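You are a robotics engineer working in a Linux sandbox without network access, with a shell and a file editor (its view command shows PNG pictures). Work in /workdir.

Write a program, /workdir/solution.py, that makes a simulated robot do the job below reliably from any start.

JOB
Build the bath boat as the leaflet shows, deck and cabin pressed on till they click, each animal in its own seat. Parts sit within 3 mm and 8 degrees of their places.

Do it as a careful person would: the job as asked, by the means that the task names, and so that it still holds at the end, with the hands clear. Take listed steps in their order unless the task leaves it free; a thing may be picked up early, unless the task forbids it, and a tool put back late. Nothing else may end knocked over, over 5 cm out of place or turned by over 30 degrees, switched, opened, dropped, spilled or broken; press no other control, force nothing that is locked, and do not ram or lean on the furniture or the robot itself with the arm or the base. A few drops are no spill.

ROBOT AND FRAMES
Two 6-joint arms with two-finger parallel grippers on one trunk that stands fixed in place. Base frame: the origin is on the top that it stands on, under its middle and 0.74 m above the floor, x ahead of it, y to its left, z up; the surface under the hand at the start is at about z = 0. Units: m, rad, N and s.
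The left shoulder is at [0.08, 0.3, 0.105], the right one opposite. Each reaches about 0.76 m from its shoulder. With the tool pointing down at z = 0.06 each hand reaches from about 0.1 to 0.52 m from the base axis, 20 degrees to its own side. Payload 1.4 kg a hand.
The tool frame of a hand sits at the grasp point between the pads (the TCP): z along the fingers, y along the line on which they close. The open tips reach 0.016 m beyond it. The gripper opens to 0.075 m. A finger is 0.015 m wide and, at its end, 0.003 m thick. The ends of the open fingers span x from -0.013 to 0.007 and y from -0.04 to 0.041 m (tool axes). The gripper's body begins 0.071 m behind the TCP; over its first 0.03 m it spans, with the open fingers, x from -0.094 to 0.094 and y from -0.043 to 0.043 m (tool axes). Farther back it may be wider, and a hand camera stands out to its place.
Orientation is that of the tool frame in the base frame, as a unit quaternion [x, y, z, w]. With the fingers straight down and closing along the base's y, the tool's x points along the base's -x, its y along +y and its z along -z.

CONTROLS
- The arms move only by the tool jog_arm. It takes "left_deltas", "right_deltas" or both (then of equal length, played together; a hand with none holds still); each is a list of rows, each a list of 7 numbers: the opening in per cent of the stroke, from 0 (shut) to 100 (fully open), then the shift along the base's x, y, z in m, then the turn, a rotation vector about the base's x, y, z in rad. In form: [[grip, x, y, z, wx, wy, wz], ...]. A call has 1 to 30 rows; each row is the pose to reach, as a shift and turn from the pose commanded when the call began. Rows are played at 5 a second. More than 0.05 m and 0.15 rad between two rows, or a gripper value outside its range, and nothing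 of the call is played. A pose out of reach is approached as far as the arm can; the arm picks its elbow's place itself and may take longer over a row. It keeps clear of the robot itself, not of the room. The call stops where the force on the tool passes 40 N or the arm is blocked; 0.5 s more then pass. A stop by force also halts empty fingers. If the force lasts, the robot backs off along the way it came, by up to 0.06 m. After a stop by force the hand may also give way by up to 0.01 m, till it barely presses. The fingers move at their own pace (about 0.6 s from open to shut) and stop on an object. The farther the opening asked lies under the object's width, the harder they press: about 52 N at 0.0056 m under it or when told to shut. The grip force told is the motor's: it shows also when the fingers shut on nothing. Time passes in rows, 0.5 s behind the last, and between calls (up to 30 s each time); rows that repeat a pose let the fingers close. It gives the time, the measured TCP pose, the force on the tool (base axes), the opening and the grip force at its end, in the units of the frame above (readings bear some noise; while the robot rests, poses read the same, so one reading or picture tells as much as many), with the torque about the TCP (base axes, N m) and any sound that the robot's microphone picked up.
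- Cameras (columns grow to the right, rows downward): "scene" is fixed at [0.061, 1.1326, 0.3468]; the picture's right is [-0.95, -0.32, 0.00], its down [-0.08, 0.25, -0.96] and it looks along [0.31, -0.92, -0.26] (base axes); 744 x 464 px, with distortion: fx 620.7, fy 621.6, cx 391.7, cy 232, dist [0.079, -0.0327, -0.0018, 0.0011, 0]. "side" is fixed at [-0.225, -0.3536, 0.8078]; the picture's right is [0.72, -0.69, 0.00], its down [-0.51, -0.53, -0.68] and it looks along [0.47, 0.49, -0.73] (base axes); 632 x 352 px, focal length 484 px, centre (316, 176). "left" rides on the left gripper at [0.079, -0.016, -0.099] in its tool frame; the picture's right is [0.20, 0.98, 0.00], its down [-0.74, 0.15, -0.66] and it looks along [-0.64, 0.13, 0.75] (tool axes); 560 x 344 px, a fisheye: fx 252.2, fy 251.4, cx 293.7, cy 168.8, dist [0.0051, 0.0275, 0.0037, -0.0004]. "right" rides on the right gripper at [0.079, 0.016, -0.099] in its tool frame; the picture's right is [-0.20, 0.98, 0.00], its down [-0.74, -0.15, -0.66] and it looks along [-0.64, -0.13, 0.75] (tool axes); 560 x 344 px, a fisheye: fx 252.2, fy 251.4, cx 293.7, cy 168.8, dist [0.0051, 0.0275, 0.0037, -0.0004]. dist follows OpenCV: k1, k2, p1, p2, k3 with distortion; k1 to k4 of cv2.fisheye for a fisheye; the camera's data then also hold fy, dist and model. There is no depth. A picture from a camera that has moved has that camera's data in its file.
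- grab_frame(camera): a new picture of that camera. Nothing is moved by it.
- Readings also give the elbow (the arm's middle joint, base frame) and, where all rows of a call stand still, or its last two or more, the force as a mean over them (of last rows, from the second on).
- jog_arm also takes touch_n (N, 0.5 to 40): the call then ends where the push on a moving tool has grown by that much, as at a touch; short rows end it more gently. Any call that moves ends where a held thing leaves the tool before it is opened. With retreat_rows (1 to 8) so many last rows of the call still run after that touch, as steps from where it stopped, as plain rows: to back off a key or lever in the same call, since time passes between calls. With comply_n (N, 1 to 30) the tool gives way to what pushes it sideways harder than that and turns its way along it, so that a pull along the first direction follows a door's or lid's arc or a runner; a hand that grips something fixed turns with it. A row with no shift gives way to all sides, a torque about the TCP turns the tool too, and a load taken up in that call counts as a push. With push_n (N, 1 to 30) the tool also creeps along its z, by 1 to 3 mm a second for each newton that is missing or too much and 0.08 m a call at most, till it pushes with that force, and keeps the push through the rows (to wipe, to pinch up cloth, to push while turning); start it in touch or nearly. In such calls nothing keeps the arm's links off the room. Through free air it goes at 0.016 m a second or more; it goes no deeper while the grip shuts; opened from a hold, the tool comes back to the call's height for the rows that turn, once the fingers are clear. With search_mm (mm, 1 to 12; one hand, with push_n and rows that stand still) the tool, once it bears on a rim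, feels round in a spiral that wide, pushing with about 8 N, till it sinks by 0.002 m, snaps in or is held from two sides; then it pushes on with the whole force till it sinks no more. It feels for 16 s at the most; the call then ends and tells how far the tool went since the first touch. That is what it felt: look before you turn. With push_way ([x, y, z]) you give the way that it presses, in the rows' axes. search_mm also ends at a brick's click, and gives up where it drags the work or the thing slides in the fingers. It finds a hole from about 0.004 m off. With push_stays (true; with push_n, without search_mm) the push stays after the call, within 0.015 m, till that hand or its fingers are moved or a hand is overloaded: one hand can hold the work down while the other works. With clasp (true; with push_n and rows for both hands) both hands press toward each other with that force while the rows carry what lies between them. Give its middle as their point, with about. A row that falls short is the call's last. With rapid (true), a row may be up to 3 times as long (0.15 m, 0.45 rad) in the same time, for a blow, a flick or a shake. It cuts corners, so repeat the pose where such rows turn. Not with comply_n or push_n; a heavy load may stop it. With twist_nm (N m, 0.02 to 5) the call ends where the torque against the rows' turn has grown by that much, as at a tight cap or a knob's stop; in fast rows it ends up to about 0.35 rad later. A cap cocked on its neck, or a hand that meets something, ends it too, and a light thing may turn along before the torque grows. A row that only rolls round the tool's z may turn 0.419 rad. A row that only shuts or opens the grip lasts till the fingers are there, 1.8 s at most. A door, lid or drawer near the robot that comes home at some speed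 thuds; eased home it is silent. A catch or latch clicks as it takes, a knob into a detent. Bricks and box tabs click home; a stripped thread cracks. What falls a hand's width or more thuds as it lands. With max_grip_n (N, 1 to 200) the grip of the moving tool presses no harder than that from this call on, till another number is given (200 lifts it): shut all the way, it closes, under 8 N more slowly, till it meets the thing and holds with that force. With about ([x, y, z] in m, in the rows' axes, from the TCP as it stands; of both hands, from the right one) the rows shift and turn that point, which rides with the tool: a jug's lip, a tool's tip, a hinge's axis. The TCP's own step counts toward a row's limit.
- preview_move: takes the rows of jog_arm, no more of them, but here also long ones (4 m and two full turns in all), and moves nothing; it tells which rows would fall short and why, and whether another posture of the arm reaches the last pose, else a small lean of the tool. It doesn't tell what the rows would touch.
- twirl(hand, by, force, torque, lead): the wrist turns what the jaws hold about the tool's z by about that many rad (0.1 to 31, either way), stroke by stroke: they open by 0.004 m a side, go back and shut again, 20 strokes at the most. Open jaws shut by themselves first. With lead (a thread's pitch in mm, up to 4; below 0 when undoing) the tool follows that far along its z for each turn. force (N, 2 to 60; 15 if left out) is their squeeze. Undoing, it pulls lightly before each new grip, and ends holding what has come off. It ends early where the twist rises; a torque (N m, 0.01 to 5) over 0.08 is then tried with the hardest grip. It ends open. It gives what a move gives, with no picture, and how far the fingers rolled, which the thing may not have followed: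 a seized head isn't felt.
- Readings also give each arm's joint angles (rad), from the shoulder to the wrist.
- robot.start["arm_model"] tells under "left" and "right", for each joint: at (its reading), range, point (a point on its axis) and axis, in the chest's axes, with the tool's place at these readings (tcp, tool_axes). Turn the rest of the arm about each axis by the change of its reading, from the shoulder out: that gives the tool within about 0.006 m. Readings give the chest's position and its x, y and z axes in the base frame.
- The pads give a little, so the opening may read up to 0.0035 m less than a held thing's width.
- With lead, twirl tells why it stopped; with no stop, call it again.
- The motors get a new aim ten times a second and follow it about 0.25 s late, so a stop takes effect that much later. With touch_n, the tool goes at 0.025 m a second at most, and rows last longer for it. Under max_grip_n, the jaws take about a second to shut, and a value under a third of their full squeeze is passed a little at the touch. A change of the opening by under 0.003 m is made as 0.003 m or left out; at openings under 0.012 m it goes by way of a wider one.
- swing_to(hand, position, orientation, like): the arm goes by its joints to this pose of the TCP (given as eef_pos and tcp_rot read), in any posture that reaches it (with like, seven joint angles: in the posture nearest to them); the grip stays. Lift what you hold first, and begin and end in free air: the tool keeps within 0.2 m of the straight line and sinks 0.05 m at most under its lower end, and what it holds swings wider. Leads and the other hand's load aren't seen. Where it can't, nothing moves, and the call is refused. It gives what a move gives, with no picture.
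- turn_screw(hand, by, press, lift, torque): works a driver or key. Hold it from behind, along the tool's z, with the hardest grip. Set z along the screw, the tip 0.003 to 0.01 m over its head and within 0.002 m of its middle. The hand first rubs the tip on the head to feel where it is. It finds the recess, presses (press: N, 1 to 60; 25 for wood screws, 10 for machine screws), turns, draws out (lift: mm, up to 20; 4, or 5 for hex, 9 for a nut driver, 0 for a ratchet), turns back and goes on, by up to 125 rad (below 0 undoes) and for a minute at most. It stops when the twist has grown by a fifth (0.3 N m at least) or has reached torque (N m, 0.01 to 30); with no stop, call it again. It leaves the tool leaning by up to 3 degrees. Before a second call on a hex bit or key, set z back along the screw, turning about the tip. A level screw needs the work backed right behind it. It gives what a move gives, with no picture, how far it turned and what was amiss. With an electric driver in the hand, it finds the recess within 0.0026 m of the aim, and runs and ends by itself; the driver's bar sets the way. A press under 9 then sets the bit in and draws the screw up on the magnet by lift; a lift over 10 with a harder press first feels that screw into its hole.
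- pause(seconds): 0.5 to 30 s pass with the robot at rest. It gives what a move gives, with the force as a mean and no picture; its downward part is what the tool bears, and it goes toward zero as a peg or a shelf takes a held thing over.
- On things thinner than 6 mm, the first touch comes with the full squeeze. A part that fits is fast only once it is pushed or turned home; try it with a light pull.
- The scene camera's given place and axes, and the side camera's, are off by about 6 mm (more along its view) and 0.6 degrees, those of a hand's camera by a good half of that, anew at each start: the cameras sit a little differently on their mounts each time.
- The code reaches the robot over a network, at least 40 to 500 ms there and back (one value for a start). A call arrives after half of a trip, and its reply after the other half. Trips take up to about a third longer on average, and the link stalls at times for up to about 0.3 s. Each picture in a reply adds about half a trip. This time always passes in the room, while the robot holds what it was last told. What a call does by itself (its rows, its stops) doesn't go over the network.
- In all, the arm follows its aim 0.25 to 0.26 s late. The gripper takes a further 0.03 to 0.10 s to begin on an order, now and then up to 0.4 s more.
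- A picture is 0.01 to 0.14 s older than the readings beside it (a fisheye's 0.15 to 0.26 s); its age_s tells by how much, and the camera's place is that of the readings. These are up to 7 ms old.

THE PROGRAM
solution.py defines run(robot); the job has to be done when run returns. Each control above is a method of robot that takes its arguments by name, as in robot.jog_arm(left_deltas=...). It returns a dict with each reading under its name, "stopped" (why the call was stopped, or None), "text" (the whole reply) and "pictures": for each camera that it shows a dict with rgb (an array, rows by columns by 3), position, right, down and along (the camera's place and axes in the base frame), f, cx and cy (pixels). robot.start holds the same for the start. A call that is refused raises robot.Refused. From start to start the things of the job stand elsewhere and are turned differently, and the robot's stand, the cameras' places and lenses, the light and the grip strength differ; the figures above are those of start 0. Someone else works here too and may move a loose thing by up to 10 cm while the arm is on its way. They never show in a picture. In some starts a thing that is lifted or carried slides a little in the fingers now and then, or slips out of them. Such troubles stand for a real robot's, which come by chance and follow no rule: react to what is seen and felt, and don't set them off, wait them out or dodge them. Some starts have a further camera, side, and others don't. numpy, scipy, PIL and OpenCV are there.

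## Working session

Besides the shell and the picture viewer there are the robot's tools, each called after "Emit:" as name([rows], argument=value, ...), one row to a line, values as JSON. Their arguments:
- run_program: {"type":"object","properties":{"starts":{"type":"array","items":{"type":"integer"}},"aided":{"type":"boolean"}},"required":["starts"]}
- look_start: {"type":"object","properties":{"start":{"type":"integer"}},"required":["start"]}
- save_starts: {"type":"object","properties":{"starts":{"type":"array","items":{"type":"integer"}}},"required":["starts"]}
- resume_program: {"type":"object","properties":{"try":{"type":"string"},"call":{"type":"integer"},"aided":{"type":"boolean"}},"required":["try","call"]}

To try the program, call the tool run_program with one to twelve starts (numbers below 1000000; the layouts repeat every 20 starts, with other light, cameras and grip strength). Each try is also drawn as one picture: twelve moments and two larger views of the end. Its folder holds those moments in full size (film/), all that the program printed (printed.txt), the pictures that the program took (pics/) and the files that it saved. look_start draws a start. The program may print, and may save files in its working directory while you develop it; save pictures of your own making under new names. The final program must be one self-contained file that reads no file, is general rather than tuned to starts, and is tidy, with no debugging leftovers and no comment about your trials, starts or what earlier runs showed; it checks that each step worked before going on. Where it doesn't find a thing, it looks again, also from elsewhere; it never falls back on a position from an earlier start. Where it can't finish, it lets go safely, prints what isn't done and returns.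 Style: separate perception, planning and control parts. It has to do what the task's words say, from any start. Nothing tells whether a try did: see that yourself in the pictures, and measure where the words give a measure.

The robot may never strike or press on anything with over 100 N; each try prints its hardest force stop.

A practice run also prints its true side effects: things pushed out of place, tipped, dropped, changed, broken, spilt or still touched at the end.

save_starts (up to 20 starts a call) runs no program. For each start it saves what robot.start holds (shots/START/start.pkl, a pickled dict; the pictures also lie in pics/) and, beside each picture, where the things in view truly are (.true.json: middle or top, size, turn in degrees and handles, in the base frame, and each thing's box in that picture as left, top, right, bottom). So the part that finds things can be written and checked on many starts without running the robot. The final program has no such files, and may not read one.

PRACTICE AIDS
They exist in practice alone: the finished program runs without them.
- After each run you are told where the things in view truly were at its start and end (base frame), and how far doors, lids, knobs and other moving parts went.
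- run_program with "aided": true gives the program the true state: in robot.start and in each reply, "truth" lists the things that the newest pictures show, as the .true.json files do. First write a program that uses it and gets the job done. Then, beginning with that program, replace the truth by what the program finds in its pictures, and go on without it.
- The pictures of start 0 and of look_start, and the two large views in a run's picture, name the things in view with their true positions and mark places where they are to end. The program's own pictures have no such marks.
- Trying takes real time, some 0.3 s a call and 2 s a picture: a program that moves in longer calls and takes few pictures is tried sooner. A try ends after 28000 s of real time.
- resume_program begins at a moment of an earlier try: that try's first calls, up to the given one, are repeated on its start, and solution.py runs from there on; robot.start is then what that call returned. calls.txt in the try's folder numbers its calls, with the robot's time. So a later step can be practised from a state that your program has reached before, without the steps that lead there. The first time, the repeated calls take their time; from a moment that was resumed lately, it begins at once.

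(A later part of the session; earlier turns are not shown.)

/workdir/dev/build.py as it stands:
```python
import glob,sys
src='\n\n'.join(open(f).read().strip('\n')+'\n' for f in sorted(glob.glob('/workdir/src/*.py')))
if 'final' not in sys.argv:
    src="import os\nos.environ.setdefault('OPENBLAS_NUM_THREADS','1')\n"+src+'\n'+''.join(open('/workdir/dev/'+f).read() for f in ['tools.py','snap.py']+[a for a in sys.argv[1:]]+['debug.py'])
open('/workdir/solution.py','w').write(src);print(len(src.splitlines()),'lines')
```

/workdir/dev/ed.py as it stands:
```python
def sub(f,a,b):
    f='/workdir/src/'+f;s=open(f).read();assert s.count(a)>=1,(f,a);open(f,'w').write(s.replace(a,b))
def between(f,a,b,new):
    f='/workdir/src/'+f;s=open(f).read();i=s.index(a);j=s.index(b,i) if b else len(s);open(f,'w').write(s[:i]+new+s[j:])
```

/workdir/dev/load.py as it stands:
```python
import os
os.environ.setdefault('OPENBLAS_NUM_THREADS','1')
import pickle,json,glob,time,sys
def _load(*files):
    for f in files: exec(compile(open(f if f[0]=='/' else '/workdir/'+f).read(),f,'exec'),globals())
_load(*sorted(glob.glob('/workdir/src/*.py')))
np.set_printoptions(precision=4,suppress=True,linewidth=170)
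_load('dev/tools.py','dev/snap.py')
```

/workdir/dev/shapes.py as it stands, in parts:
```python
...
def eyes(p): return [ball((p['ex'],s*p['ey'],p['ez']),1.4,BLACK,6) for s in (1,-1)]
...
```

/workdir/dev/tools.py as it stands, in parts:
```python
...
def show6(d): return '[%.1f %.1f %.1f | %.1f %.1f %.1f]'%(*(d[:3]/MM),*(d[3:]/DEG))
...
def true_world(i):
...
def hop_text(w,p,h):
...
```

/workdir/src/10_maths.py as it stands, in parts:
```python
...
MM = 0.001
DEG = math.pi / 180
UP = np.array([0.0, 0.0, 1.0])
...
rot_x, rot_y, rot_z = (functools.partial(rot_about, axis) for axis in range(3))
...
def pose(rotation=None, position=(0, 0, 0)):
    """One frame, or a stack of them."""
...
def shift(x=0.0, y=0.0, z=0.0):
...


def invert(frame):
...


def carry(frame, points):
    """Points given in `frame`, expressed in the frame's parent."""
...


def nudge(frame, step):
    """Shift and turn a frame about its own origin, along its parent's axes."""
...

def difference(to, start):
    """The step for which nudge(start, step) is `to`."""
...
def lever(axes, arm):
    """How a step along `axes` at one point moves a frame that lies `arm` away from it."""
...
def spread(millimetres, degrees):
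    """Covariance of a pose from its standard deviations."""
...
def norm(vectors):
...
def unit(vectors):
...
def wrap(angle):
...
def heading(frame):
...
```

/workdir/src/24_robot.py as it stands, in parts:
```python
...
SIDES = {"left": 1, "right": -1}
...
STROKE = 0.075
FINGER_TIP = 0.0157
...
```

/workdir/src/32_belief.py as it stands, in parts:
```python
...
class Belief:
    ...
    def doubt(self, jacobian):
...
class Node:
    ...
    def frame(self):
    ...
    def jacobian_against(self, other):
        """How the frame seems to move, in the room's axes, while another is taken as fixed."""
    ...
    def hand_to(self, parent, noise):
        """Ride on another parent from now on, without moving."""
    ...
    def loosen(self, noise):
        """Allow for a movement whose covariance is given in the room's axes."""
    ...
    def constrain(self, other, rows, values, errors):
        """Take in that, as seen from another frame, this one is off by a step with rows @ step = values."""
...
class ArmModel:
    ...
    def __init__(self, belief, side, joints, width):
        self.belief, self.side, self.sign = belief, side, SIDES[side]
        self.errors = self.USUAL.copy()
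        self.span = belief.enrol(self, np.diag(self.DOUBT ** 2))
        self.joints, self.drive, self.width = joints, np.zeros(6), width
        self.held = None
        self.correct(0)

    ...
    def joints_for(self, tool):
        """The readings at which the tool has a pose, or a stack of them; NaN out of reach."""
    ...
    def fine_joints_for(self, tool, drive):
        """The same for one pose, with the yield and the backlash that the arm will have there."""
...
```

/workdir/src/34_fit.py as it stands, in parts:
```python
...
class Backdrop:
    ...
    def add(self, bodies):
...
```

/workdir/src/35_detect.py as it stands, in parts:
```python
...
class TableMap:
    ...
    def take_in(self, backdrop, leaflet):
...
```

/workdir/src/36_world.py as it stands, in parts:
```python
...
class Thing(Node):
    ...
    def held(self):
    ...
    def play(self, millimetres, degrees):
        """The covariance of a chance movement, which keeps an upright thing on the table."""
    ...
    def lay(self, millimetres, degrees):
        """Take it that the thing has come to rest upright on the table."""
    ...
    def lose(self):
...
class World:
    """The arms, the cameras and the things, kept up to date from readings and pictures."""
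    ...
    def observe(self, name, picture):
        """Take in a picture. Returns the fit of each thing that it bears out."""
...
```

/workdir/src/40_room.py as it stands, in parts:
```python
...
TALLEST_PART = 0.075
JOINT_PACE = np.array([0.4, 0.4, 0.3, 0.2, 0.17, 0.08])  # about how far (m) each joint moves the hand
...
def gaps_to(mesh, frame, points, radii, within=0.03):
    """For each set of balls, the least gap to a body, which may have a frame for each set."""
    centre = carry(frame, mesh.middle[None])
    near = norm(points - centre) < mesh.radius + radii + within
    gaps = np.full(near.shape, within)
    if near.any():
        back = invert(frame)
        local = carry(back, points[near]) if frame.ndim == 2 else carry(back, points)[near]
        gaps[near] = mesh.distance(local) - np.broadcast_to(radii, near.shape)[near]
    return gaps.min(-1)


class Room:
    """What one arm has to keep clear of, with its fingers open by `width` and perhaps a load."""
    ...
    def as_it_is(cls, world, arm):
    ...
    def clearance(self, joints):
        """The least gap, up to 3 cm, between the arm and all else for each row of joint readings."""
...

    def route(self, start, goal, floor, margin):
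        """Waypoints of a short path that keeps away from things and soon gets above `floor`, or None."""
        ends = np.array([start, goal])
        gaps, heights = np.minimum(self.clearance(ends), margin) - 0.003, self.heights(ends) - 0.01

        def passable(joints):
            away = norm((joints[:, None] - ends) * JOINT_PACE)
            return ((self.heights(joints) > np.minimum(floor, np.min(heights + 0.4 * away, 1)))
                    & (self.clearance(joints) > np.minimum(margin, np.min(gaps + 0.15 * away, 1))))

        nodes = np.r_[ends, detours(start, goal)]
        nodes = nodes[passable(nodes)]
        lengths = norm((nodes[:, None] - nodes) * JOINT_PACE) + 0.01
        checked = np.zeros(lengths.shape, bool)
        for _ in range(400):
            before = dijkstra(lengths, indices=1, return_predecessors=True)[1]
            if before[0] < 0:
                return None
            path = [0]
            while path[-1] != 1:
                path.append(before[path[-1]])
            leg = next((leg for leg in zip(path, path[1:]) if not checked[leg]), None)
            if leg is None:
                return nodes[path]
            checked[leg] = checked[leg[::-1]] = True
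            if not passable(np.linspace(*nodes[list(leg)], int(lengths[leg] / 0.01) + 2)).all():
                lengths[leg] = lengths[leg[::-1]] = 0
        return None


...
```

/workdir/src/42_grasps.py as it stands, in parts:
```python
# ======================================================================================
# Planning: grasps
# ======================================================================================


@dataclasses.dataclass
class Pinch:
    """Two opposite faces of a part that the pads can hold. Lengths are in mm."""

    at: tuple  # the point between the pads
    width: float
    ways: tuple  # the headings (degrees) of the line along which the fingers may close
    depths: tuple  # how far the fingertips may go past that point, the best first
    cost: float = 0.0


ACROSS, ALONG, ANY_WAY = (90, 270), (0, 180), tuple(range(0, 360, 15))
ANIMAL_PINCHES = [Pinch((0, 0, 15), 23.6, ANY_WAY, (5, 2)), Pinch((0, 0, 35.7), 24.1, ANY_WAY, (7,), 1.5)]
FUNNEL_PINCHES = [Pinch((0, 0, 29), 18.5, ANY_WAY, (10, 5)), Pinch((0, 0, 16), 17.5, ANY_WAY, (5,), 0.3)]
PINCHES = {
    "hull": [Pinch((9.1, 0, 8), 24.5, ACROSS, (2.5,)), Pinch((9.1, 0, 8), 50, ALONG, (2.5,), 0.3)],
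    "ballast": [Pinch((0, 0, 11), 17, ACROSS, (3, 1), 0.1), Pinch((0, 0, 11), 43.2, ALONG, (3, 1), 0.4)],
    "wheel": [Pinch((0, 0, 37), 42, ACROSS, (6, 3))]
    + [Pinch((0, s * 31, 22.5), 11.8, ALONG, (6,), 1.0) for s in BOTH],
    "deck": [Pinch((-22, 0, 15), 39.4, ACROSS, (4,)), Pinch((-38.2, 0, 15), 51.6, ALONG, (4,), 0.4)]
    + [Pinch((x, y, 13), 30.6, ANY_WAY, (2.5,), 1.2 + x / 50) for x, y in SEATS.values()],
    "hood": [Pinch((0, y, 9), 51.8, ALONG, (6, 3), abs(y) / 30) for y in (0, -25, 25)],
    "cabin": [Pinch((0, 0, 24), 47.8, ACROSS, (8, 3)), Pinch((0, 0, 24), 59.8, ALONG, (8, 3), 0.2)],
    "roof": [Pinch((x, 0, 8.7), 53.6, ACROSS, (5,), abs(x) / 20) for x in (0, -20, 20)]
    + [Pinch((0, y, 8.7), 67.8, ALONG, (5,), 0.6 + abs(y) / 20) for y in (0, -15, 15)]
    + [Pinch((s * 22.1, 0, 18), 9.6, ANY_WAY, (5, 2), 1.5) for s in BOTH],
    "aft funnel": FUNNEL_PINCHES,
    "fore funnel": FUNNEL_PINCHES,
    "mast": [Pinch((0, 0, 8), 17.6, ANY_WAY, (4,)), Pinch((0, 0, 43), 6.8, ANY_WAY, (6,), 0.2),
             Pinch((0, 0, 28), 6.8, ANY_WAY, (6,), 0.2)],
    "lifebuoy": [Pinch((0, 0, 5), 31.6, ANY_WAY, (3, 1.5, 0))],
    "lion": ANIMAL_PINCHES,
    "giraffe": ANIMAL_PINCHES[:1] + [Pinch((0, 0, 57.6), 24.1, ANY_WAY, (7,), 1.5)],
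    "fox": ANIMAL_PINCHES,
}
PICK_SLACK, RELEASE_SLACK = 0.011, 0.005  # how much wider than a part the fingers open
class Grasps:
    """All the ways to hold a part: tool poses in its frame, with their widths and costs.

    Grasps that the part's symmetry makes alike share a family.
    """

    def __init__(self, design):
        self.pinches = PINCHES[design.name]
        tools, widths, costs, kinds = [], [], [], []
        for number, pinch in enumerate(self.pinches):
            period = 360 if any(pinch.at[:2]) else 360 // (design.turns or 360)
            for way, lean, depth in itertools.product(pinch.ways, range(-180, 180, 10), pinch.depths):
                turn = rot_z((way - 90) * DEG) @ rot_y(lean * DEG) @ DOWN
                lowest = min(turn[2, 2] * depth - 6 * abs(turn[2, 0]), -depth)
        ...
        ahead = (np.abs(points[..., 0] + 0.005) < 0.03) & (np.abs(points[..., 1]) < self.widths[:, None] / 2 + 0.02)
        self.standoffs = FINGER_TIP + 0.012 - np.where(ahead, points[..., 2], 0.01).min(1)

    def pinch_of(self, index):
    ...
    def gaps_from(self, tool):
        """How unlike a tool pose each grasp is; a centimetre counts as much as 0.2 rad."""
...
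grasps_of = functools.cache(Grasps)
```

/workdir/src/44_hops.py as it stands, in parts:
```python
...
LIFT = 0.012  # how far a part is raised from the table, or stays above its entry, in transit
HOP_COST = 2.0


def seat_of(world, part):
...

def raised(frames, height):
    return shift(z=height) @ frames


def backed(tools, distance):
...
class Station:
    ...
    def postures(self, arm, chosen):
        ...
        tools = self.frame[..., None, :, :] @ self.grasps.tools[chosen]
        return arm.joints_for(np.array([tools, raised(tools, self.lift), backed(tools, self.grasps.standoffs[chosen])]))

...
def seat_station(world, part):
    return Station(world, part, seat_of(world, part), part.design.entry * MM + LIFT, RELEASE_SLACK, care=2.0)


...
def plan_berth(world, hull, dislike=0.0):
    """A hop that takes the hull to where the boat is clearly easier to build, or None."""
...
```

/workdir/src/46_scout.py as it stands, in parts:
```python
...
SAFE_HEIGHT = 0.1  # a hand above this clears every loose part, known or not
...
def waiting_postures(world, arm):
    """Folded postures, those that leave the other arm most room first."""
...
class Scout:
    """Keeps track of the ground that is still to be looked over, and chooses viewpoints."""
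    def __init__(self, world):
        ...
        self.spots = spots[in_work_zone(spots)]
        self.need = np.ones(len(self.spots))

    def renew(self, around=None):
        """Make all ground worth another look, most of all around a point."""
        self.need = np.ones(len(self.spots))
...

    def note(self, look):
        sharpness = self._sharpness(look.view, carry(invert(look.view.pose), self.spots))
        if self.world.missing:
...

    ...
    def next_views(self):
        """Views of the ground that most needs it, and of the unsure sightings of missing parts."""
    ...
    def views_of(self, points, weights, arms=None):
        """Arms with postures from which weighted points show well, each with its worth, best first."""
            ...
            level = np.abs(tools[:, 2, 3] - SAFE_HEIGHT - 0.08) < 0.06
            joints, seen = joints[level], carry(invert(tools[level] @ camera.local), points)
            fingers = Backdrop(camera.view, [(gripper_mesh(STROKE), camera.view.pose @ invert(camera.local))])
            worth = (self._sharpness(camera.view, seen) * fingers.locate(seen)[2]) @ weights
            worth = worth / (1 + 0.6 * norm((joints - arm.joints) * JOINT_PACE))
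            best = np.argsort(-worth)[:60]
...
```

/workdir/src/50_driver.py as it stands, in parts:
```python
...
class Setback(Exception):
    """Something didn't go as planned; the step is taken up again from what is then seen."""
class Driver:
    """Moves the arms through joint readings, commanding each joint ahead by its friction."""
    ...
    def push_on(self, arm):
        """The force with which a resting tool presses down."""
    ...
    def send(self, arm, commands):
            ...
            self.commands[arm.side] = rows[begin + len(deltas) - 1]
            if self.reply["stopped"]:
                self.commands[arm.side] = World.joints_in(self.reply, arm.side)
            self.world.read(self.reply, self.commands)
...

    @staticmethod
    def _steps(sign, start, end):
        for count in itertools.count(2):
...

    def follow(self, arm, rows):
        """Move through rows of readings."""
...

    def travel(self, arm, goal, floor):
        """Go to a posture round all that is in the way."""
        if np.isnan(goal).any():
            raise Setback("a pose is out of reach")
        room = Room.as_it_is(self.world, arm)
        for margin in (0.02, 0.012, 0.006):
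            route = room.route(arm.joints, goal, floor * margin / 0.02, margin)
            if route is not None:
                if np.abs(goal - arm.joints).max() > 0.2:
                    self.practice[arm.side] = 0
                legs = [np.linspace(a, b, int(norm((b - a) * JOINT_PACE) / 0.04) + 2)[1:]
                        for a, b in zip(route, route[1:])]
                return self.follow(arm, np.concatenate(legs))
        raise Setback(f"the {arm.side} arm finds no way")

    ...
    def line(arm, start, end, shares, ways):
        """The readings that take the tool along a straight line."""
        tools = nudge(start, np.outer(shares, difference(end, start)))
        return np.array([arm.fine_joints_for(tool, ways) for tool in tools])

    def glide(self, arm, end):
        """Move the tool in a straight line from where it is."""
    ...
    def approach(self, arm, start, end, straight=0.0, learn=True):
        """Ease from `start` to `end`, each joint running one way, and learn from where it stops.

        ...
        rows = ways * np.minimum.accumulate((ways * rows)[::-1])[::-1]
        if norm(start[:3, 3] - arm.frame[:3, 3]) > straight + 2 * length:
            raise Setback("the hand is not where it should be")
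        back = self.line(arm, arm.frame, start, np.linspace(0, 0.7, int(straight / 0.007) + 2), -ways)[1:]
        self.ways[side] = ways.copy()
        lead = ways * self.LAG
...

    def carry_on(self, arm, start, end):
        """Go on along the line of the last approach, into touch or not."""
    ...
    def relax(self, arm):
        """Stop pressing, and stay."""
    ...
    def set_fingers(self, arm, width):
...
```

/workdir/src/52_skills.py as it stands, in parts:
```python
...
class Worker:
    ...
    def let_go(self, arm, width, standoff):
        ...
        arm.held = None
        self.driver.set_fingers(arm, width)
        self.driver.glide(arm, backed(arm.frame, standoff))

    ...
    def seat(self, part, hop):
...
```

```bash
cd /workdir/dev; cat > e1.py <<'E'
from ed import *
sub('42_grasps.py','''self.standoffs = FINGER_TIP + 0.012 - np.where''','''self.depths = FINGER_TIP - np.where''')
sub('42_grasps.py','''that the part's symmetry makes alike share a family.''','''that the part's symmetry makes alike share a family. A grasp's depth is how far the
    fingers reach past the part's near end.''')
H='44_hops.py'
sub(H,'''HOP_COST = 2.0
''','''STANDOFF = 0.012  # how far from a part the fingertips wait
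HOP_COST = 2.0
''')
sub(H,'''        return arm.joints_for(np.array([tools, raised(tools, self.lift), backed(tools, self.grasps.standoffs[chosen])]))''',
'''        standoffs = self.grasps.depths[chosen] + 2 * STANDOFF
        return arm.joints_for(np.array([tools, raised(tools, self.lift), backed(tools, standoffs)]))''')
sub(H,'''part.design.entry * MM + LIFT, RELEASE_SLACK''','''part.design.entry * MM + 2 * LIFT, RELEASE_SLACK''')
sub(H,'''def raised(frames, height):''','''def seat_error(world, part):
    """The step from a part's seat to the part, in the seat's axes, its symmetry allowed for."""
    local, turns = invert(seat_of(world, part)) @ part.frame, part.design.turns
    yaw = wrap(heading(local) * turns) / turns if turns else 0
    return difference(local, pose(rot_z(heading(local) - yaw)))


def sits_well(world, part):
    error = seat_error(world, part)
    return norm(error[:3]) < 2.6 * MM and norm(error[3:]) < 6 * DEG


def raised(frames, height):''')
sub('40_room.py','''    def route(self''','''    def way_out(self, tool, way, gap):
        """How far the tool has to go one way from a pose to have that much room, or the most."""
        distances = np.arange(0, 0.09, 0.003)
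        joints = self.arm.joints_for(pose(tool[:3, :3], tool[:3, 3] + np.outer(distances, way)))
        gaps = self.clearance(joints[np.logical_and.accumulate(np.isfinite(joints[:, 0]))])
        return distances[np.argmax(np.minimum(gaps, gap))] if len(gaps) else 0.0

    def route(self''')
S='46_scout.py'
sub(S,'''        self.need = np.ones(len(self.spots))

    def renew''','''        self.need = np.ones(len(self.spots))
        self.eyes = []  # whence the pictures were taken

    def renew''')
sub(S,'''    def note(self, look):
''','''    def take_in(self, look):
        self.eyes.append(look.view.pose[:3, 3])
''')
sub(S,'''            joints, seen = joints[level], carry(invert(tools[level] @ camera.local), points)
''','''            joints, eyes = joints[level], tools[level] @ camera.local
            seen, novelty = carry(invert(eyes), points), norm(eyes[:, None, :3, 3] - self.eyes[-4:]).min(1)
''')
sub(S,'''            worth = worth / (1 + 0.6 * norm((joints - arm.joints) * JOINT_PACE))''','''            worth *= np.minimum(novelty / 0.1, 1) / (1 + 0.6 * norm((joints - arm.joints) * JOINT_PACE))''')
open('/workdir/src/52_skills.py','w').write('''# ======================================================================================
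# Control: looking, picking and placing
# ======================================================================================


class Worker:
    """The skills of the two hands, each checked by their cameras."""

    def __init__(self, robot):
        self.world = World(robot.start)
        self.driver, self.scout = Driver(robot, self.world), Scout(self.world)
        for name, picture in sorted(robot.start["pictures"].items(), key=lambda item: item[0] in SIDES):
            self.scout.take_in(self.world.observe(name, picture))

    def look(self, arm):
        look = self.driver.look(arm.side)
        self.scout.take_in(look)
        return look

    def sight(self, arm, thing):
        """Look, and make sure that a thing, or some of what it is joined to, is seen."""
        if not any(seen.root is thing.root for seen in self.look(arm).fits):
            self.scout.renew(thing.frame[:3, 3])
            raise Setback(f"the {thing.name} isn't seen where it was")

    def visit(self, views):
        """Take a picture from the best of the views that can be got to."""
        for _, arm, joints in views[:6]:
            if self.driver.travel(arm, joints, SAFE_HEIGHT):
                return self.look(arm)
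        return None

    def survey(self, wanted, most=30):
        """Look over the table until the wanted parts are found or nothing is left to see."""
        for _ in range(most):
            if all(part.found for part in wanted):
                return
            views = self.scout.next_views()
            if not views or views[0][0] < 4 or self.visit(views) is None:
                return

    def examine(self, parts):
        """Take a picture of some parts from a new side."""
        points = np.array([carry(part.frame, part.mesh.middle) for part in parts])
        return self.visit(self.scout.views_of(points, np.ones(len(points))))

    def fold(self, arm):
        """Put an arm out of the way."""
        if arm.joints[1] > -0.1 or np.min(arm.sign * arm.links[3:, 1, 3]) < 0.22:
            any(self.driver.travel(arm, joints, SAFE_HEIGHT) for joints in waiting_postures(self.world, arm)[:5])

    def reach(self, arm, tool, floor):
        for other in self.world.arms.values():
            if other is not arm:
                self.fold(other)
        if not self.driver.travel(arm, arm.joints_for(tool), floor):
            raise Setback(f"the {arm.side} arm finds no way")

    def withdraw(self, arm):
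        """Get some room: lift a load straight up, or draw empty fingers back."""
        way = UP if arm.held else -arm.frame[:3, 2]
        distance = Room.as_it_is(self.world, arm).way_out(arm.frame, way, LIFT)
        if distance > 0:
            self.driver.glide(arm, shift(*way * distance) @ arm.frame)

    def pick(self, part, hop):
        arm, driver, grasps = hop.arm, self.driver, grasps_of(part.design)
        depth, width, planned = grasps.depths[hop.pick], grasps.widths[hop.pick], part.frame

        def tool(back=0.0):
            return backed(part.frame @ grasps.tools[hop.pick], back)

        driver.set_fingers(arm, width + PICK_SLACK)
        self.reach(arm, tool(depth + 2 * STANDOFF), TALLEST_PART + 0.01)
        for back in (depth + STANDOFF, 0, 0, 0):
            self.sight(arm, part)
            moved = difference(part.frame, planned)
            if norm(moved[:3]) > 0.02 or norm(moved[3:]) > 0.35:
                raise Setback(f"the {part.name} lies otherwise than planned for")
            error = invert(arm.frame)[:3, :3] @ difference(tool(), arm.frame).reshape(2, 3).T
            note("pick error", show6(error.T.ravel()))
            if np.all(np.abs(error) < [[2 * MM, 3 * DEG], [2.5 * MM, 3 * DEG], [1.5 * MM, 3 * DEG]]):
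                break
            if back:
                driver.approach(arm, tool(back + STANDOFF), tool(back))
            else:
                driver.approach(arm, tool(depth + STANDOFF), tool(), straight=depth + 3 * MM)
        driver.set_fingers(arm, 0)
        note("width", arm.width, width)
        if not -4.5 * MM < arm.width - width < 2 * MM:
            part.loosen(part.play(5, 10))
            driver.set_fingers(arm, width + PICK_SLACK)
            raise Setback(f"the fingers missed the {part.name}")
        self._take_hold(arm, part, grasps.pinch_of(hop.pick), grasps.tools[hop.pick])
        self.withdraw(arm)
        self.look(arm)
        note("in hand", show6(difference(invert(part.local), grasps.tools[hop.pick])))

    @staticmethod
    def _take_hold(arm, part, pinch, grasp):
        """Let a part ride on a hand whose pads have centred it and squared its faces."""
        point, closing = carry(part.frame, np.array(pinch.at) * MM), arm.frame[:3, 1]
        about_point = lever(arm.frame[:3, :3], part.frame[:3, 3] - point)
        part.loosen(about_point @ spread((0.4, 3, 0.3), (1.5, 0.7, 3)) @ about_point.T)
        part.hand_to(arm, 0)
        part.touched, arm.held, arm.grip = False, part, arm.width
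        skew = np.cross(part.frame[:3, :3] @ grasp[:3, 1], closing)
        axes = [unit(np.cross(part.frame[:3, 2], closing))] + [part.frame[:3, 2]] * (pinch.ways != ANY_WAY)
        part.constrain(arm, np.array([np.r_[closing, np.cross(point - part.frame[:3, 3], closing)]]
                                     + [np.r_[0, 0, 0, axis] for axis in axes]),
                       np.r_[closing @ (arm.frame[:3, 3] - point), np.array(axes) @ skew],
                       [0.3 * MM] + [1.2 * DEG] * len(axes))

    def let_go(self, arm, parent):
        """Open as widely as there is room, and draw back."""
        part, arm.held = arm.held, None
        part.hand_to(parent, spread((0.6, 0.6, 1.2), 1.5))
        for slack in (PICK_SLACK, 0.008, RELEASE_SLACK):
            width = np.clip(arm.grip + slack + 1 * MM, 0.013, STROKE)
            if Room(self.world, arm, width, without=[part]).clearance(arm.joints[None])[0] > 2.5 * MM:
                break
        self.driver.relax(arm)
        self.driver.set_fingers(arm, width)
        self.withdraw(arm)

    def put_down(self, part, hop):
        arm, driver, grasps = hop.arm, self.driver, grasps_of(part.design)
        site = hop.site @ grasps.tools[hop.place] @ invert(grasps.tools[hop.pick])

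        def tool(height):
            return raised(site, height) @ invert(part.local)

        self.reach(arm, tool(2 * LIFT), 0)
        self.look(arm)
        driver.approach(arm, tool(2 * LIFT), tool(LIFT))
        driver.approach(arm, tool(LIFT), tool(1 * MM), learn=False)
        driver.carry_on(arm, tool(1 * MM), tool(-2.5 * MM))
        note("put", show6(difference(part.frame, site)), driver.push_on(arm))
        self.let_go(arm, None)
        part.lay(1, 2)
        self.sight(arm, part)


class Seating:
    """Gets a held part into its seat: lines it up by sight, and tries again where it meets a rim."""

    TRIES = 10

    def __init__(self, worker, part, hop):
        self.worker, self.world, self.driver = worker, worker.world, worker.driver
        self.part, self.arm, self.entry = part, hop.arm, part.design.entry * MM
        self.base = self.world.parts[part.design.base]
        self.boat, tools = self.base.root, grasps_of(part.design).tools
        self.turn = tools[hop.place] @ invert(tools[hop.pick])
        self.aside = np.zeros(2)  # a deliberate offset, to feel for the way in
        self.clear = self.entry + max(Room.as_it_is(self.world, self.arm).way_out(self.tool(self.entry), UP, 6 * MM), 6 * MM)

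    def tool(self, height):
        """The tool pose at which the part is that high over its seat."""
        return seat_of(self.world, self.part) @ shift(*self.aside, height) @ self.turn @ invert(self.part.local)

    def offset(self):
        return difference(invert(seat_of(self.world, self.part)) @ self.part.frame, shift(*self.aside) @ self.turn)

    def carry_out(self):
        worker, arm, planned = self.worker, self.arm, self.boat.frame
        worker.reach(arm, self.tool(self.clear + LIFT), 0)
        worker.sight(arm, self.boat)
        if norm(difference(self.boat.frame, planned) * [1, 1, 1, 0.1, 0.1, 0.1]) > 0.02:
            raise Setback("the boat has moved")
        self.driver.approach(arm, self.tool(self.clear + LIFT), self.tool(self.clear))
        for attempt in range(self.TRIES):
            self.aside = max(attempt - 2, 0) ** 0.5 * 0.6 * MM * rot_z(2.4 * attempt)[:2, 0]
            self._line_up()
            if self._enter() and self._go_home():
                return self._leave()
            worker.withdraw(arm)
            self.boat.lay(0.5, 0.5)
            if attempt % 4 == 1:
                worker.examine([self.part])
        raise Setback(f"the {self.part.name} doesn't go in")

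    def _approach(self, height, learn):
        self.driver.approach(self.arm, self.tool(self.clear + LIFT), self.tool(height), self.clear - height, learn)

    def _line_up(self):
        self.worker.sight(self.arm, self.boat)
        for _ in range(4):
            self._approach(self.entry + 3 * MM, learn=True)
            self.worker.sight(self.arm, self.boat)
            note("hover", show6(self.offset() - np.eye(6)[2] * self.entry), show6(np.sqrt(np.diag(self.world.belief.doubt(self.part.jacobian_against(self.base))))))
            if norm(self.offset()[:2]) < 0.9 * MM and norm(self.offset()[3:]) < 1.2 * DEG:
                return

    def _enter(self):
        """Lower the part a little way in, and tell whether it went."""
        self.boat.touched, self.driver.heard = True, ""
        self._approach(self.entry - 1 * MM, learn=False)
        self.driver.carry_on(self.arm, self.tool(self.entry - 1 * MM), self.tool(self.entry - 5 * MM))
        self.worker.sight(self.arm, self.boat)
        note("enter", show6(self.offset() - np.eye(6)[2] * self.entry), self.driver.push_on(self.arm))
        sunk = self.entry - self.offset()[2]
        return sunk > (1.3 if self.entry < 6 * MM else 2.2) * MM and norm(self.offset()[:2]) < 4 * MM

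    def _go_home(self):
        """Lower the part to its seat; press one that has a catch until it is heard to click."""
        heights = np.r_[self.entry - 5 * MM, np.arange(-2, -50, -4) * MM]
        for start, end in zip(heights, heights[1:]):
            self.driver.carry_on(self.arm, self.tool(start), self.tool(end))
            note("home", round(end / MM), show6(self.offset()), self.driver.push_on(self.arm), self.driver.heard)
            if not self.part.design.clicks or any(sound in self.driver.heard for sound in ("snap", "click")):
                return True
            if self.driver.push_on(self.arm) > 31:
                break
        self.driver.relax(self.arm)
        return False

    def _leave(self):
        self.driver.relax(self.arm)
        self.worker.let_go(self.arm, self.base)
        self.boat.lay(0.7, 0.5)
''')
sub('52_skills.py','''        self.driver.relax(arm)
        self.driver.set_fingers(arm, width)''','''        self.driver.set_fingers(arm, width)''')
sub('52_skills.py','''driver.push_on(arm))
        self.let_go(arm, None)''','''driver.push_on(arm))
        self.let_go(arm, None)''')
D='50_driver.py'
between(D,'    def travel(self','    @staticmethod\n    def line','''    def travel(self, arm, goal, floor):
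        """Go to a posture round all that is in the way. Tells whether there was a way."""
        room = Room.as_it_is(self.world, arm)
        for margin in (0.02, 0.012, 0.006) if np.isfinite(goal).all() else ():
            route = room.route(arm.joints, goal, floor * margin / 0.02, margin)
            if route is not None:
                self.practice[arm.side] = 0
                self.follow(arm, np.concatenate([np.linspace(a, b, int(norm((b - a) * JOINT_PACE) / 0.04) + 2)[1:]
                                                 for a, b in zip(route, route[1:])]))
                return True
        return False

''')
sub(D,'''        if norm(start[:3, 3] - arm.frame[:3, 3]) > straight + 2 * length:
            raise Setback("the hand is not where it should be")
        back = self.line(arm, arm.frame, start, np.linspace(0, 0.7, int(straight / 0.007) + 2), -ways)[1:]
''','''        count = int(norm(start[:3, 3] - arm.frame[:3, 3]) / 0.008) + 1
        back = self.line(arm, arm.frame, start, np.arange(1, count) / count, -ways).reshape(-1, 6)
''')
sub(D,'''        return np.array([arm.fine_joints_for(tool, ways) for tool in tools])''','''        return np.array([arm.fine_joints_for(tool, ways) for tool in tools])''')
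sub(D,'''        tools = nudge(start, np.outer(shares, difference(end, start)))
        return np.array([arm.fine_joints_for(tool, ways) for tool in tools])''','''        step = difference(end, start)
        return np.array([arm.fine_joints_for(nudge(start, share * step), ways) for share in shares])''')
sub(D,'''            if self.reply["stopped"]:
                raise Setback(''','''            if arm.held and arm.width < arm.grip - 3 * MM:
                raise Setback(f"the {arm.held.name} has slipped out")
            if self.reply["stopped"]:
                raise Setback(''')
sub('32_belief.py','''        self.held = None
''','''        self.held, self.grip = None, 0.0  # the part between the fingers, and their opening on it
''')
open('/workdir/src/60_job.py','w').write('''# ======================================================================================
# The job
# ======================================================================================


class Builder:
    """Goes through the leaflet's steps, and takes up again whatever goes wrong."""

    PATIENCE = 12  # how many setbacks one step may have

    def __init__(self, robot):
        self.worker = Worker(robot)
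        self.world, self.driver = self.worker.world, self.worker.driver
        self.hull = self.world.parts["hull"]
        self.done = set()
        self.setbacks = dict.fromkeys(self.world.parts.values(), 0)
        self.dislikes = {part: np.zeros(len(grasps_of(part.design).tools)) for part in self.setbacks}
        self.hop = None

    @property
    def undone(self):
        return [part for part in self.world.parts.values() if part not in self.done]

    def build(self):
        self.worker.survey(self.world.parts.values())
        while self.undone and self.setbacks[self.undone[0]] < self.PATIENCE:
            part, self.hop = self.undone[0], None
            try:
                self._advance(part)
            except Setback as setback:
                print(f"At the {part.name}: {setback}.")
                self.setbacks[part] += 1
                self._recover(part)
        for arm in self.world.arms.values():
            self.worker.fold(arm)

    def _advance(self, part):
        """Make one hop with a part."""
        self._find([self.hull, part])
        plan = plan_berth if part is self.hull else plan_hop
        self.hop = hop = plan(self.world, part, self.dislikes[part])
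        note("==", part.name, hop_text(self.world, part, hop))
        if hop is None and part is self.hull:
            return self.done.add(part)
        if hop is None:
            raise Setback("no grasp is in reach")
        if not part.held:
            self.worker.pick(part, hop)
        if hop.site is not None:
            self.worker.put_down(part, hop)
            if part is self.hull:
                self.done.add(part)
        else:
            Seating(self.worker, part, hop).carry_out()
            self._verify(part, hop.arm)

    def _find(self, parts):
        for _ in range(3):
            self.worker.survey(parts)
            lost = [part for part in parts if not part.found]
            if not lost:
                return
            self.world.toppled = True
            self.worker.scout.renew()
        raise Setback(f"the {lost[0].name} isn't to be seen")

    def _verify(self, part, arm):
        """See that a part that has been let go sits as it should."""
        seen = part in self.worker.look(arm).fits
        note("seated", seen, show6(seat_error(self.world, part)))
        for _ in range(3):
            if seen and sits_well(self.world, part):
                axes = lever(seat_of(self.world, part)[:3, :3].T, np.zeros(3))[:5]
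                part.constrain(part.parent, axes, -seat_error(self.world, part)[:5], [0.7 * MM] * 3 + [0.7 * DEG] * 2)
                return self.done.add(part)
            part.loosen(spread(1.5, 3))
            look = self.worker.examine([part])
            seen = look is not None and part in look.fits
            note("seated", seen, show6(seat_error(self.world, part)))
        part.hand_to(None, 0)
        if not seen:
            part.lose()
            self.worker.scout.renew(part.frame[:3, 3])
        raise Setback(f"the {part.name} doesn't sit right")

    def _recover(self, part):
        """Bring the hands into the open, with what they still hold."""
        if self.hop is not None:
            grasps = grasps_of(part.design)
            self.dislikes[part] += 0.4 * np.exp(-grasps.gaps_from(grasps.tools[self.hop.pick]) / 0.4)
        for arm in self.world.arms.values():
            try:
                self.driver.relax(arm)
            except Setback:
                pass
            if arm.held and arm.width < arm.grip - 3 * MM:
                arm.held.lose()
                arm.held, self.world.toppled = None, True
                self.worker.scout.renew(arm.frame[:3, 3])
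            try:
                self.worker.withdraw(arm)
            except Setback:
                pass
        if self.hull.touched:
            self.hull.lay(2, 2)


def run(robot):
    builder = Builder(robot)
    builder.build()
    print("Not done: " + ", ".join(part.name for part in builder.undone) if builder.undone else "The boat is built.")
''')
E
python3 e1.py; cat fake.py; cat > t25.py <<'E'
from load import *
for i in map(int,sys.argv[1:]):
    w=true_world(i);t=time.time();h=w.parts['hull'];hop=plan_berth(w,h)
    print('== layout',i,h.frame[:2,3].round(2),round(heading(h.frame)/DEG),hop_text(w,h,hop),hop and round(heading(hop.site)/DEG),'%.1fs'%(time.time()-t),flush=True)
E
python3 t25.py $(seq 0 19) 2>&1 | paste - - | cut -c1-150
```

```text
# kinematic stand-in that only checks the program for plain errors (pictures stay those of the start)
import sys,os,pickle,numpy as np
os.makedirs('/tmp/fake',exist_ok=True);os.chdir('/tmp/fake');sys.path.insert(0,'/workdir')
import solution as S
class R:
    class Refused(Exception): pass
    def __init__(s):
        s.start=S.shot_start(int(sys.argv[1]));s.q={k:np.delete(s.start[k+'_joint angles'],2) for k in S.SIDES};s.n=0
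    def jog_arm(s,**kw):
        r=dict(s.start);r['stopped']=None
        for k,sg in S.SIDES.items():
            if k+'_deltas' in kw: s.q[k]=S.ideal_joints(sg,S.nudge(S.ideal_tool(sg,s.q[k]),np.array(kw[k+'_deltas'][-1][1:])))
            r[k+'_joint angles']=np.insert(s.q[k],2,0);r[k+'_eef_pos']=S.ideal_tool(sg,s.q[k])[:3,3]
        print('jog',[(k,len(v)) for k,v in kw.items()],s.q);return r
    def grab_frame(s,camera):
        s.n+=1
        if s.n>2: sys.exit()
        return s.start
S.run(R())
    berth -72.2 359 [-102.4  -94.3  -87.1]	== layout 0 [0.33 0.37] 91 l w24 tilt0 r0.28 c0.2 via(0.29,0.38) -90 8.8s
    berth -57.9 55 [-105.3  -90.   -86.6]	== layout 1 [ 0.33 -0.11] -45 r w24 tilt0 r0.32 c0.1 via(0.32,-0.19) -30 0.4s
    berth -54.3 132 [-90.3 -87.1 -86. ]	== layout 2 [0.4  0.11] -137 l w50 tilt0 r0.38 c0.3 via(0.35,0.11) -120 0.6s
    berth -37.3 32 [-85.3 -85.1 -69.5]	== layout 3 [0.39 0.16] -135 l w24 tilt10 r0.35 c0.3 via(0.35,0.20) 30 0.4s
    berth -30.1 51 [-73.6 -62.4 -62.1]	== layout 4 [0.38 0.14] -131 l w24 tilt10 r0.34 c0.4 via(0.26,0.17) -150 0.4s
    berth -34.7 184 [-76.3 -70.3 -64.2]	== layout 5 [0.26 0.15] -43 l w24 tilt0 r0.25 c0.3 via(0.32,0.23) -120 0.8s
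    berth -38.8 250 [-99.4 -79.3 -66.6]	== layout 6 [0.39 0.1 ] -132 l w24 tilt0 r0.38 c0.2 via(0.38,0.20) 30 0.9s
    berth -52.2 132 [-105.8  -95.5  -92.6]	== layout 7 [0.38 0.07] -136 l w24 tilt0 r0.39 c0.2 via(0.29,0.08) 60 0.6s
    berth -26.6 215 [-80.3 -74.6 -71.7]	== layout 8 [0.37 0.14] -135 l w24 tilt0 r0.34 c0.1 via(0.38,0.23) -120 0.8s
    berth -8.0 72 [-58.5 -55.7 -48.6]	== layout 9 [ 0.49 -0.07] -180 r w24 tilt10 r0.47 c0.2 via(0.44,-0.01) 150 0.4s
    berth 11.4 192 [6.9 7.  7. ]	== layout 10 [ 0.29 -0.28] -3 r w50 tilt0 r0.23 c0.6 via(0.11,-0.04) -90 0.8s
    berth 1.1 138 [-93.4 -92.8 -89.3]	== layout 11 [0.36 0.37] -47 l w24 tilt0 r0.30 c0.1 via(0.35,0.23) 30 0.8s
    berth -46.3 90 [-99.9 -82.4 -71.3]	== layout 12 [0.44 0.13] -139 l w24 tilt10 r0.40 c0.5 via(0.38,0.17) 30 0.5s
    berth -52.9 114 [-76.7 -75.8 -74.1]	== layout 13 [0.37 0.29] -90 l w24 tilt0 r0.30 c0.1 via(0.29,0.23) -150 0.6s
    berth -74.5 157 [-99.6 -98.1 -96.8]	== layout 14 [0.32 0.27] -81 l w24 tilt0 r0.26 c0.2 via(0.29,0.32) -90 0.7s
    berth -69.6 268 [-94.8 -94.  -89.7]	== layout 15 [0.24 0.21] -100 l w24 tilt0 r0.19 c0.1 via(0.26,0.14) -90 1.0s
    berth -2.1 219 [-97.7 -90.4 -84.6]	== layout 16 [0.29 0.32] 129 l w24 tilt0 r0.21 c0.1 via(0.29,0.17) 60 0.8s
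    berth -37.9 82 [-68.5 -61.5 -60.3]	== layout 17 [0.43 0.12] -135 l w24 tilt0 r0.40 c0.1 via(0.35,0.14) 90 0.6s
    berth -51.2 171 [-93.  -93.  -92.5]	== layout 18 [0.32 0.15] -91 l w24 tilt0 r0.29 c0.1 via(0.26,0.17) -90 0.6s
    berth -37.8 138 [-76.7 -76.  -74.2]	== layout 19 [0.37 0.18] -90 l w24 tilt10 r0.32 c0.4 via(0.32,0.11) 90 0.6s
```

```bash
cd /workdir/dev; python3 - <<'E'
from ed import *
sub('40_room.py','    return gaps.min(-1)\n','    return np.minimum(gaps.min(-1), within)\n')
E
python3 t25.py $(seq 0 19) 2>&1 | paste - - | cut -c1-150; python3 build.py
```

```text
    berth 11.8 359 [9.3 9.4 9.4]	== layout 0 [0.33 0.37] 91 NONE None 8.1s
    berth 12.1 55 [12.  12.3 12.4]	== layout 1 [ 0.33 -0.11] -45 NONE None 0.4s
    berth 17.8 132 [13.2 13.3 13.6]	== layout 2 [0.4  0.11] -137 l w24 tilt10 r0.38 c0.2 via(0.32,0.11) -150 0.6s
    berth 14.8 32 [12.6 12.7 12.9]	== layout 3 [0.39 0.16] -135 NONE None 0.3s
    berth 19.6 51 [16.3 16.8 16.8]	== layout 4 [0.38 0.14] -131 NONE None 0.4s
    berth 8.9 184 [8.5 8.5 8.5]	== layout 5 [0.26 0.15] -43 NONE None 0.7s
    berth 24.2 250 [16.9 19.6 19.9]	== layout 6 [0.39 0.1 ] -132 l w50 tilt20 r0.37 c0.9 via(0.23,-0.19) -120 0.9s
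    berth 12.2 132 [7.1 8.1 8.1]	== layout 7 [0.38 0.07] -136 l w24 tilt0 r0.39 c0.1 via(0.11,0.08) 150 0.6s
    berth 11.0 215 [9.2 9.3 9.5]	== layout 8 [0.37 0.14] -135 NONE None 0.8s
    berth 53.8 72 [19.4 19.5 19.5]	== layout 9 [ 0.49 -0.07] -180 r w50 tilt10 r0.47 c0.6 via(0.14,-0.01) 120 0.5s
    berth 11.4 192 [6.9 7.  7. ]	== layout 10 [ 0.29 -0.28] -3 r w50 tilt0 r0.23 c0.6 via(0.11,-0.04) -90 0.7s
    berth 18.5 138 [12.3 12.4 12.5]	== layout 11 [0.36 0.37] -47 l w24 tilt0 r0.30 c0.1 via(0.14,-0.04) -120 0.6s
    berth 23.1 90 [14.1 14.3 14.3]	== layout 12 [0.44 0.13] -139 l w50 tilt0 r0.40 c0.3 via(0.14,-0.01) -120 0.5s
    berth 9.4 114 [5.5 5.8 6.2]	== layout 13 [0.37 0.29] -90 NONE None 0.6s
    berth 13.9 157 [10.5 10.9 11. ]	== layout 14 [0.32 0.27] -81 NONE None 0.7s
    berth 24.6 268 [6.4 6.9 7.2]	== layout 15 [0.24 0.21] -100 l w24 tilt20 r0.19 c0.9 via(0.17,0.05) 60 1.0s
    berth 15.1 219 [13.1 13.1 13.3]	== layout 16 [0.29 0.32] 129 NONE None 0.8s
    berth 20.6 82 [11.9 12.3 12.6]	== layout 17 [0.43 0.12] -135 l w24 tilt0 r0.40 c0.1 via(0.17,0.02) 90 0.5s
    berth 8.1 171 [6.5 7.4 7.9]	== layout 18 [0.32 0.15] -91 NONE None 0.7s
    berth 12.6 138 [5.7 5.7 5.8]	== layout 19 [0.37 0.18] -90 l w24 tilt0 r0.33 c0.1 via(0.14,0.02) -60 0.6s
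2897 lines
```

Emit:
run_program(starts=[18,9], aided=true)

```text
start 18: the program crashed; ended at 744 s after 296 calls; force stops 1, the hardest at 40 N; side effects: none; picture: runs/013_start18/film.png
truly, at the start (base frame, m): boat hull middle [0.318, 0.15, 0.02], turned -91.0 degrees; ballast weight middle [0.301, -0.037, 0.008], turned 45.0 degrees; paddle wheel middle [0.146, 0.153, 0.022], turned -24.0 degrees; wheel hood middle [0.256, -0.267, 0.008], turned -89.0 degrees; cabin roof middle [0.323, 0.626, 0.012], turned 154.0 degrees; boat funnel middle [0.43, 0.096, 0.017], turned 149.0 degrees; boat funnel middle [0.189, 0.046, 0.017], turned -128.0 degrees; flag mast middle [0.423, -0.018, 0.034], turned -107.0 degrees; toy lifebuoy middle [0.146, 0.581, 0.005], turned 36.0 degrees; toy lion middle [0.474, 0.201, 0.026], turned -146.0 degrees; toy giraffe middle [0.153, -0.134, 0.035], turned 144.0 degrees; toy fox middle [0.106, -0.035, 0.027], turned -49.0 degrees; boat deck middle [0.349, 0.44, 0.013], turned -24.0 degrees; boat cabin middle [0.42, -0.19, 0.017], turned -48.0 degrees; boat leaflet middle [0.61, 0.125, 0.133], turned -91.0 degrees
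truly, at the end (base frame, m): boat hull middle [0.317, 0.151, 0.02], turned -91.0 degrees; ballast weight middle [0.317, 0.141, 0.012], turned 88.0 degrees; paddle wheel middle [0.146, 0.153, 0.022], turned -24.0 degrees; wheel hood middle [0.256, -0.267, 0.008], turned -89.0 degrees; cabin roof middle [0.323, 0.626, 0.012], turned 154.0 degrees; boat funnel middle [0.43, 0.096, 0.017], turned 149.0 degrees; boat funnel middle [0.189, 0.046, 0.017], turned -128.0 degrees; flag mast middle [0.423, -0.018, 0.034], turned -107.0 degrees; toy lifebuoy middle [0.146, 0.581, 0.005], turned 36.0 degrees; toy lion middle [0.474, 0.201, 0.026], turned -146.0 degrees; toy giraffe middle [0.153, -0.134, 0.035], turned 144.0 degrees; toy fox middle [0.106, -0.035, 0.027], turned -49.0 degrees; boat deck middle [0.349, 0.44, 0.013], turned -24.0 degrees; boat cabin middle [0.42, -0.19, 0.017], turned -48.0 degrees
ng: invalid value encountered in cast
  pixels = np.clip(self.view.project(points) + 0.5, 0, self.pixels[-1, -1]).astype(np.intp)
cpu 189.753348747 calls 296
Traceback (most recent call last):
  File "solution.py", line 2895, in run
    try: _run(LOG)
         ~~~~^^^^^
  File "solution.py", line 2780, in run
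    builder.build()
    ~~~~~~~~~~~~~^^
  File "solution.py", line 2699, in build
    self._advance(part)
    ~~~~~~~~~~~~~^^^^^^
  File "solution.py", line 2709, in _advance
    self._find([self.hull, part])
    ~~~~~~~~~~^^^^^^^^^^^^^^^^^^^
  File "solution.py", line 2729, in _find
    self.worker.survey(parts)
    ~~~~~~~~~~~~~~~~~~^^^^^^^
  File "solution.py", line 2487, in survey
    if not views or views[0][0] < 4 or self.visit(views) is None:
                                       ~~~~~~~~~~^^^^^^^
  File "solution.py", line 2478, in visit
    return self.look(arm)
           ~~~~~~~~~^^^^^
  File "solution.py", line 2464, in look
    look = self.driver.look(arm.side)
  File "solution.py", line 2338, in look
    return self.world.observe(camera, self.robot.grab_frame(camera=camera)["pictures"][camera])
           ~~~~~~~~~~~~~~~~~~^^^^^^^^^^^^^^^^^^^^^^^^^^^^^^^^^^^^^^^^^^^^^^^^^^^^^^^^^^^^^^^^^^
  File "solution.py", line 2885, in _obs
    miss=set(w.missing);t=time.process_time();k=_observe(w,name,pic)
                                                ~~~~~~~~^^^^^^^^^^^^
  File "solution.py", line 1574, in observe
    look.search()
    ~~~~~~~~~~~^^
  File "solution.py", line 1730, in search
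    world.table.take_in(backdrop, world.leaflet)
    ~~~~~~~~~~~~~~~~~~~^^^^^^^^^^^^^^^^^^^^^^^^^
  File "solution.py", line 1352, in take_in
    self.votes += backdrop.table_votes(self.points) * np.minimum(-gap[..., 2] / norm(gap) ** 3, 5)
                  ~~~~~~~~~~~~~~~~~~~~^^^^^^^^^^^^^
  File "solution.py", line 1089, in table_votes
    pixels, cell, shown = self.locate(carry(invert(self.view.pose), points))
                          ~~~~~~~~~~~^^^^^^^^^^^^^^^^^^^^^^^^^^^^^^^^^^^^^^^
  File "solution.py", line 1082, in locate
    return pixels, cell, (self.depth[cell] > norm(points) - 4 * MM) & (points[..., 2] > 0)
                          ~~~~~~~~~~^^^^^^
IndexError: index -3074457345618258603 is out of bounds for axis 0 with size 115

start 9: the program ran to its end; ended at 667 s after 319 calls; force stops 1, the hardest at 40 N; side effects: boat ballast is still touched; picture: runs/013_start9/film.png
truly, at the start (base frame, m): boat hull middle [0.49, -0.066, 0.02], turned -180.0 degrees; ballast weight middle [0.143, -0.241, 0.008], turned -133.0 degrees; paddle wheel middle [0.695, -0.039, 0.022], turned 100.0 degrees; wheel hood middle [0.26, -0.183, 0.008], turned -90.0 degrees; cabin roof middle [0.729, 0.129, 0.012], turned -20.0 degrees; boat funnel middle [0.424, -0.194, 0.017], turned 170.0 degrees; boat funnel middle [0.346, -0.207, 0.017], turned 43.0 degrees; flag mast middle [0.43, 0.085, 0.034], turned 118.0 degrees; toy lifebuoy middle [0.525, 0.023, 0.005], turned 24.0 degrees; toy lion middle [0.375, 0.132, 0.026], turned 147.0 degrees; toy giraffe middle [0.006, -0.136, 0.035], turned 111.0 degrees; toy fox middle [0.217, 0.1, 0.027], turned 58.0 degrees; boat deck middle [0.682, -0.19, 0.013], turned 179.0 degrees; boat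 cabin middle [0.263, -0.018, 0.017], turned -158.0 degrees; boat leaflet middle [0.453, -0.363, 0.133], turned -179.0 degrees
truly, at the end (base frame, m): boat hull middle [0.085, 0.077, 0.02], turned 151.0 degrees; ballast weight middle [0.236, -0.288, 0.202], turned -163.0 degrees; paddle wheel middle [0.695, -0.039, 0.022], turned 100.0 degrees; wheel hood middle [0.26, -0.183, 0.008], turned -90.0 degrees; cabin roof middle [0.729, 0.129, 0.012], turned -20.0 degrees; boat funnel middle [0.424, -0.194, 0.017], turned 170.0 degrees; boat funnel middle [0.346, -0.207, 0.017], turned 43.0 degrees; flag mast middle [0.43, 0.085, 0.034], turned 118.0 degrees; toy lifebuoy middle [0.525, 0.023, 0.005], turned 24.0 degrees; toy lion middle [0.375, 0.132, 0.026], turned 147.0 degrees; toy giraffe middle [-0.033, -0.2, 0.035], turned 106.0 degrees; toy fox middle [0.217, 0.1, 0.027], turned 58.0 degrees; boat deck middle [0.682, -0.19, 0.013], turned 179.0 degrees; boat cabin middle [0.263, -0.018, 0.017], turned -158.0 degrees; boat leaflet middle [0.453, -0.363, 0.133], turned -179.0 degrees
ift ballast -2.8 0.3 0.35 [-0.8 1.7 -1.9 | 1.6 -1.7 -1.9]
    #273 r t578 0.1s fits:hul3,bal3
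    hover [0.8 1.4 9.2 | -0.3 -0.5 -0.1] [0.8 0.6 1.0 | 1.6 2.5 0.9]
    shift ballast -2.3 0.27 0.28 [-0.5 1.0 -0.3 | 2.3 2.4 -1.4]
    #275 r t581 0.2s fits:hul3 DENIED ballast
    hover [1.3 -0.7 2.3 | -0.4 -0.6 -0.0] [0.8 0.6 1.0 | 1.6 2.5 0.9]
    shift ballast 1.3 0.31 0.28 [-0.7 1.1 -2.1 | 3.1 3.2 -1.2]
    #277 r t585 0.1s fits:hul3,bal3
    hover [-0.5 -0.3 2.3 | -0.3 0.0 0.1] [0.8 0.6 1.0 | 1.6 2.5 0.9]
    shift hull -10.4 0.39 0.39 [0.2 0.1 -0.4 | 0.1 -0.1 -0.1]
    shift ballast -3.0 0.31 0.31 [-0.2 0.6 -1.3 | 0.1 -1.4 -1.0]
    #280 r t590 0.1s fits:hul3,bal3
    enter [-0.7 -0.7 2.1 | -0.6 -0.1 0.2] 12.89
    shift ballast -2.8 0.31 0.31 [-1.2 1.3 -1.2 | 1.7 1.2 -1.0]
    #281 r t590 0.1s fits:hul3,bal3
    shift ballast -3.1 0.3 0.31 [-0.4 0.9 -0.9 | 0.6 -1.0 -1.2]
    #283 r t594 0.1s fits:hul3,bal3
    hover [0.5 -0.7 2.4 | -0.2 -0.2 0.5] [0.8 0.6 1.0 | 1.6 2.5 0.9]
    shift hull -10.4 0.38 0.38 [0.0 0.2 -0.2 | 0.1 -0.1 -0.2]
    shift ballast -3.1 0.3 0.31 [-0.9 1.1 0.2 | 2.7 3.1 -0.9]
    #286 r t599 0.2s fits:hul3,bal3
    enter [0.9 -1.0 2.3 | -0.5 -0.7 0.1] 13.26
    shift ballast -0.5 0.14 0.17 [0.9 2.4 3.9 | 5.8 7.4 1.0]
    #289 l t608 0.7s fits:cab3,dec3,fox5,lio5,whe5,fun6,lif3 DENIED ballast
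At the ballast: the ballast doesn't go in.
    == ballast r w17 tilt21 r0.38 c4.1 via(0.47,-0.07)
    shift ballast -3.1 0.33 0.34 [0.4 -0.7 0.6 | 0.7 -3.1 -1.6]
    #296 r t623 0.6s fits:dec4,fun6,bal3,lio6,mas6,lif4
    put [0.5 1.3 7.7 | 0.2 -0.4 0.1] 11.49
    #302 r t634 0.3s fits:dec4,fun6,bal5,lio6,mas6,lif4
    == ballast r w17 tilt40 r0.47 c3.7
    #305 r t638 0.4s fits:dec4,fun7,bal5,lio5,mas6,lif3,whe8,roo2
    pick error [-13.7 4.9 33.9 | -0.1 -1.5 0.2]
    #307 r t641 0.3s fits:dec4,fun6,bal5,lio6,mas6,lif3
    pick error [-0.4 0.6 22.1 | -0.1 0.7 -0.8]
    #309 r t644 0.1s fits:dec4,bal4,mas6,fun7,lif3,lio6
    pick error [1.4 0.5 0.2 | -0.7 0.3 -0.5]
    width 0.0169 0.017
    shift ballast -5.3 0.5 0.5 [-0.0 0.2 0.1 | 0.1 0.5 1.5]
    #312 r t647 0.2s fits:dec4,bal4,fun7,mas6,lif3,lio6,roo2
    in hand [-1.4 -0.3 0.9 | 0.5 0.7 -1.7]
    shift ballast -1.0 0.35 0.35 [-2.0 1.0 0.5 | 1.4 3.6 0.4]
    #315 r t656 1.2s fits:bal3 DENIED hull LOST hull
At the ballast: the hull isn't seen where it was.
Not done: ballast, wheel, deck, hood, cabin, roof, aft funnel, fore funnel, mast, lifebuoy, lion, giraffe, fox
cpu 134.008699712 calls 319
```

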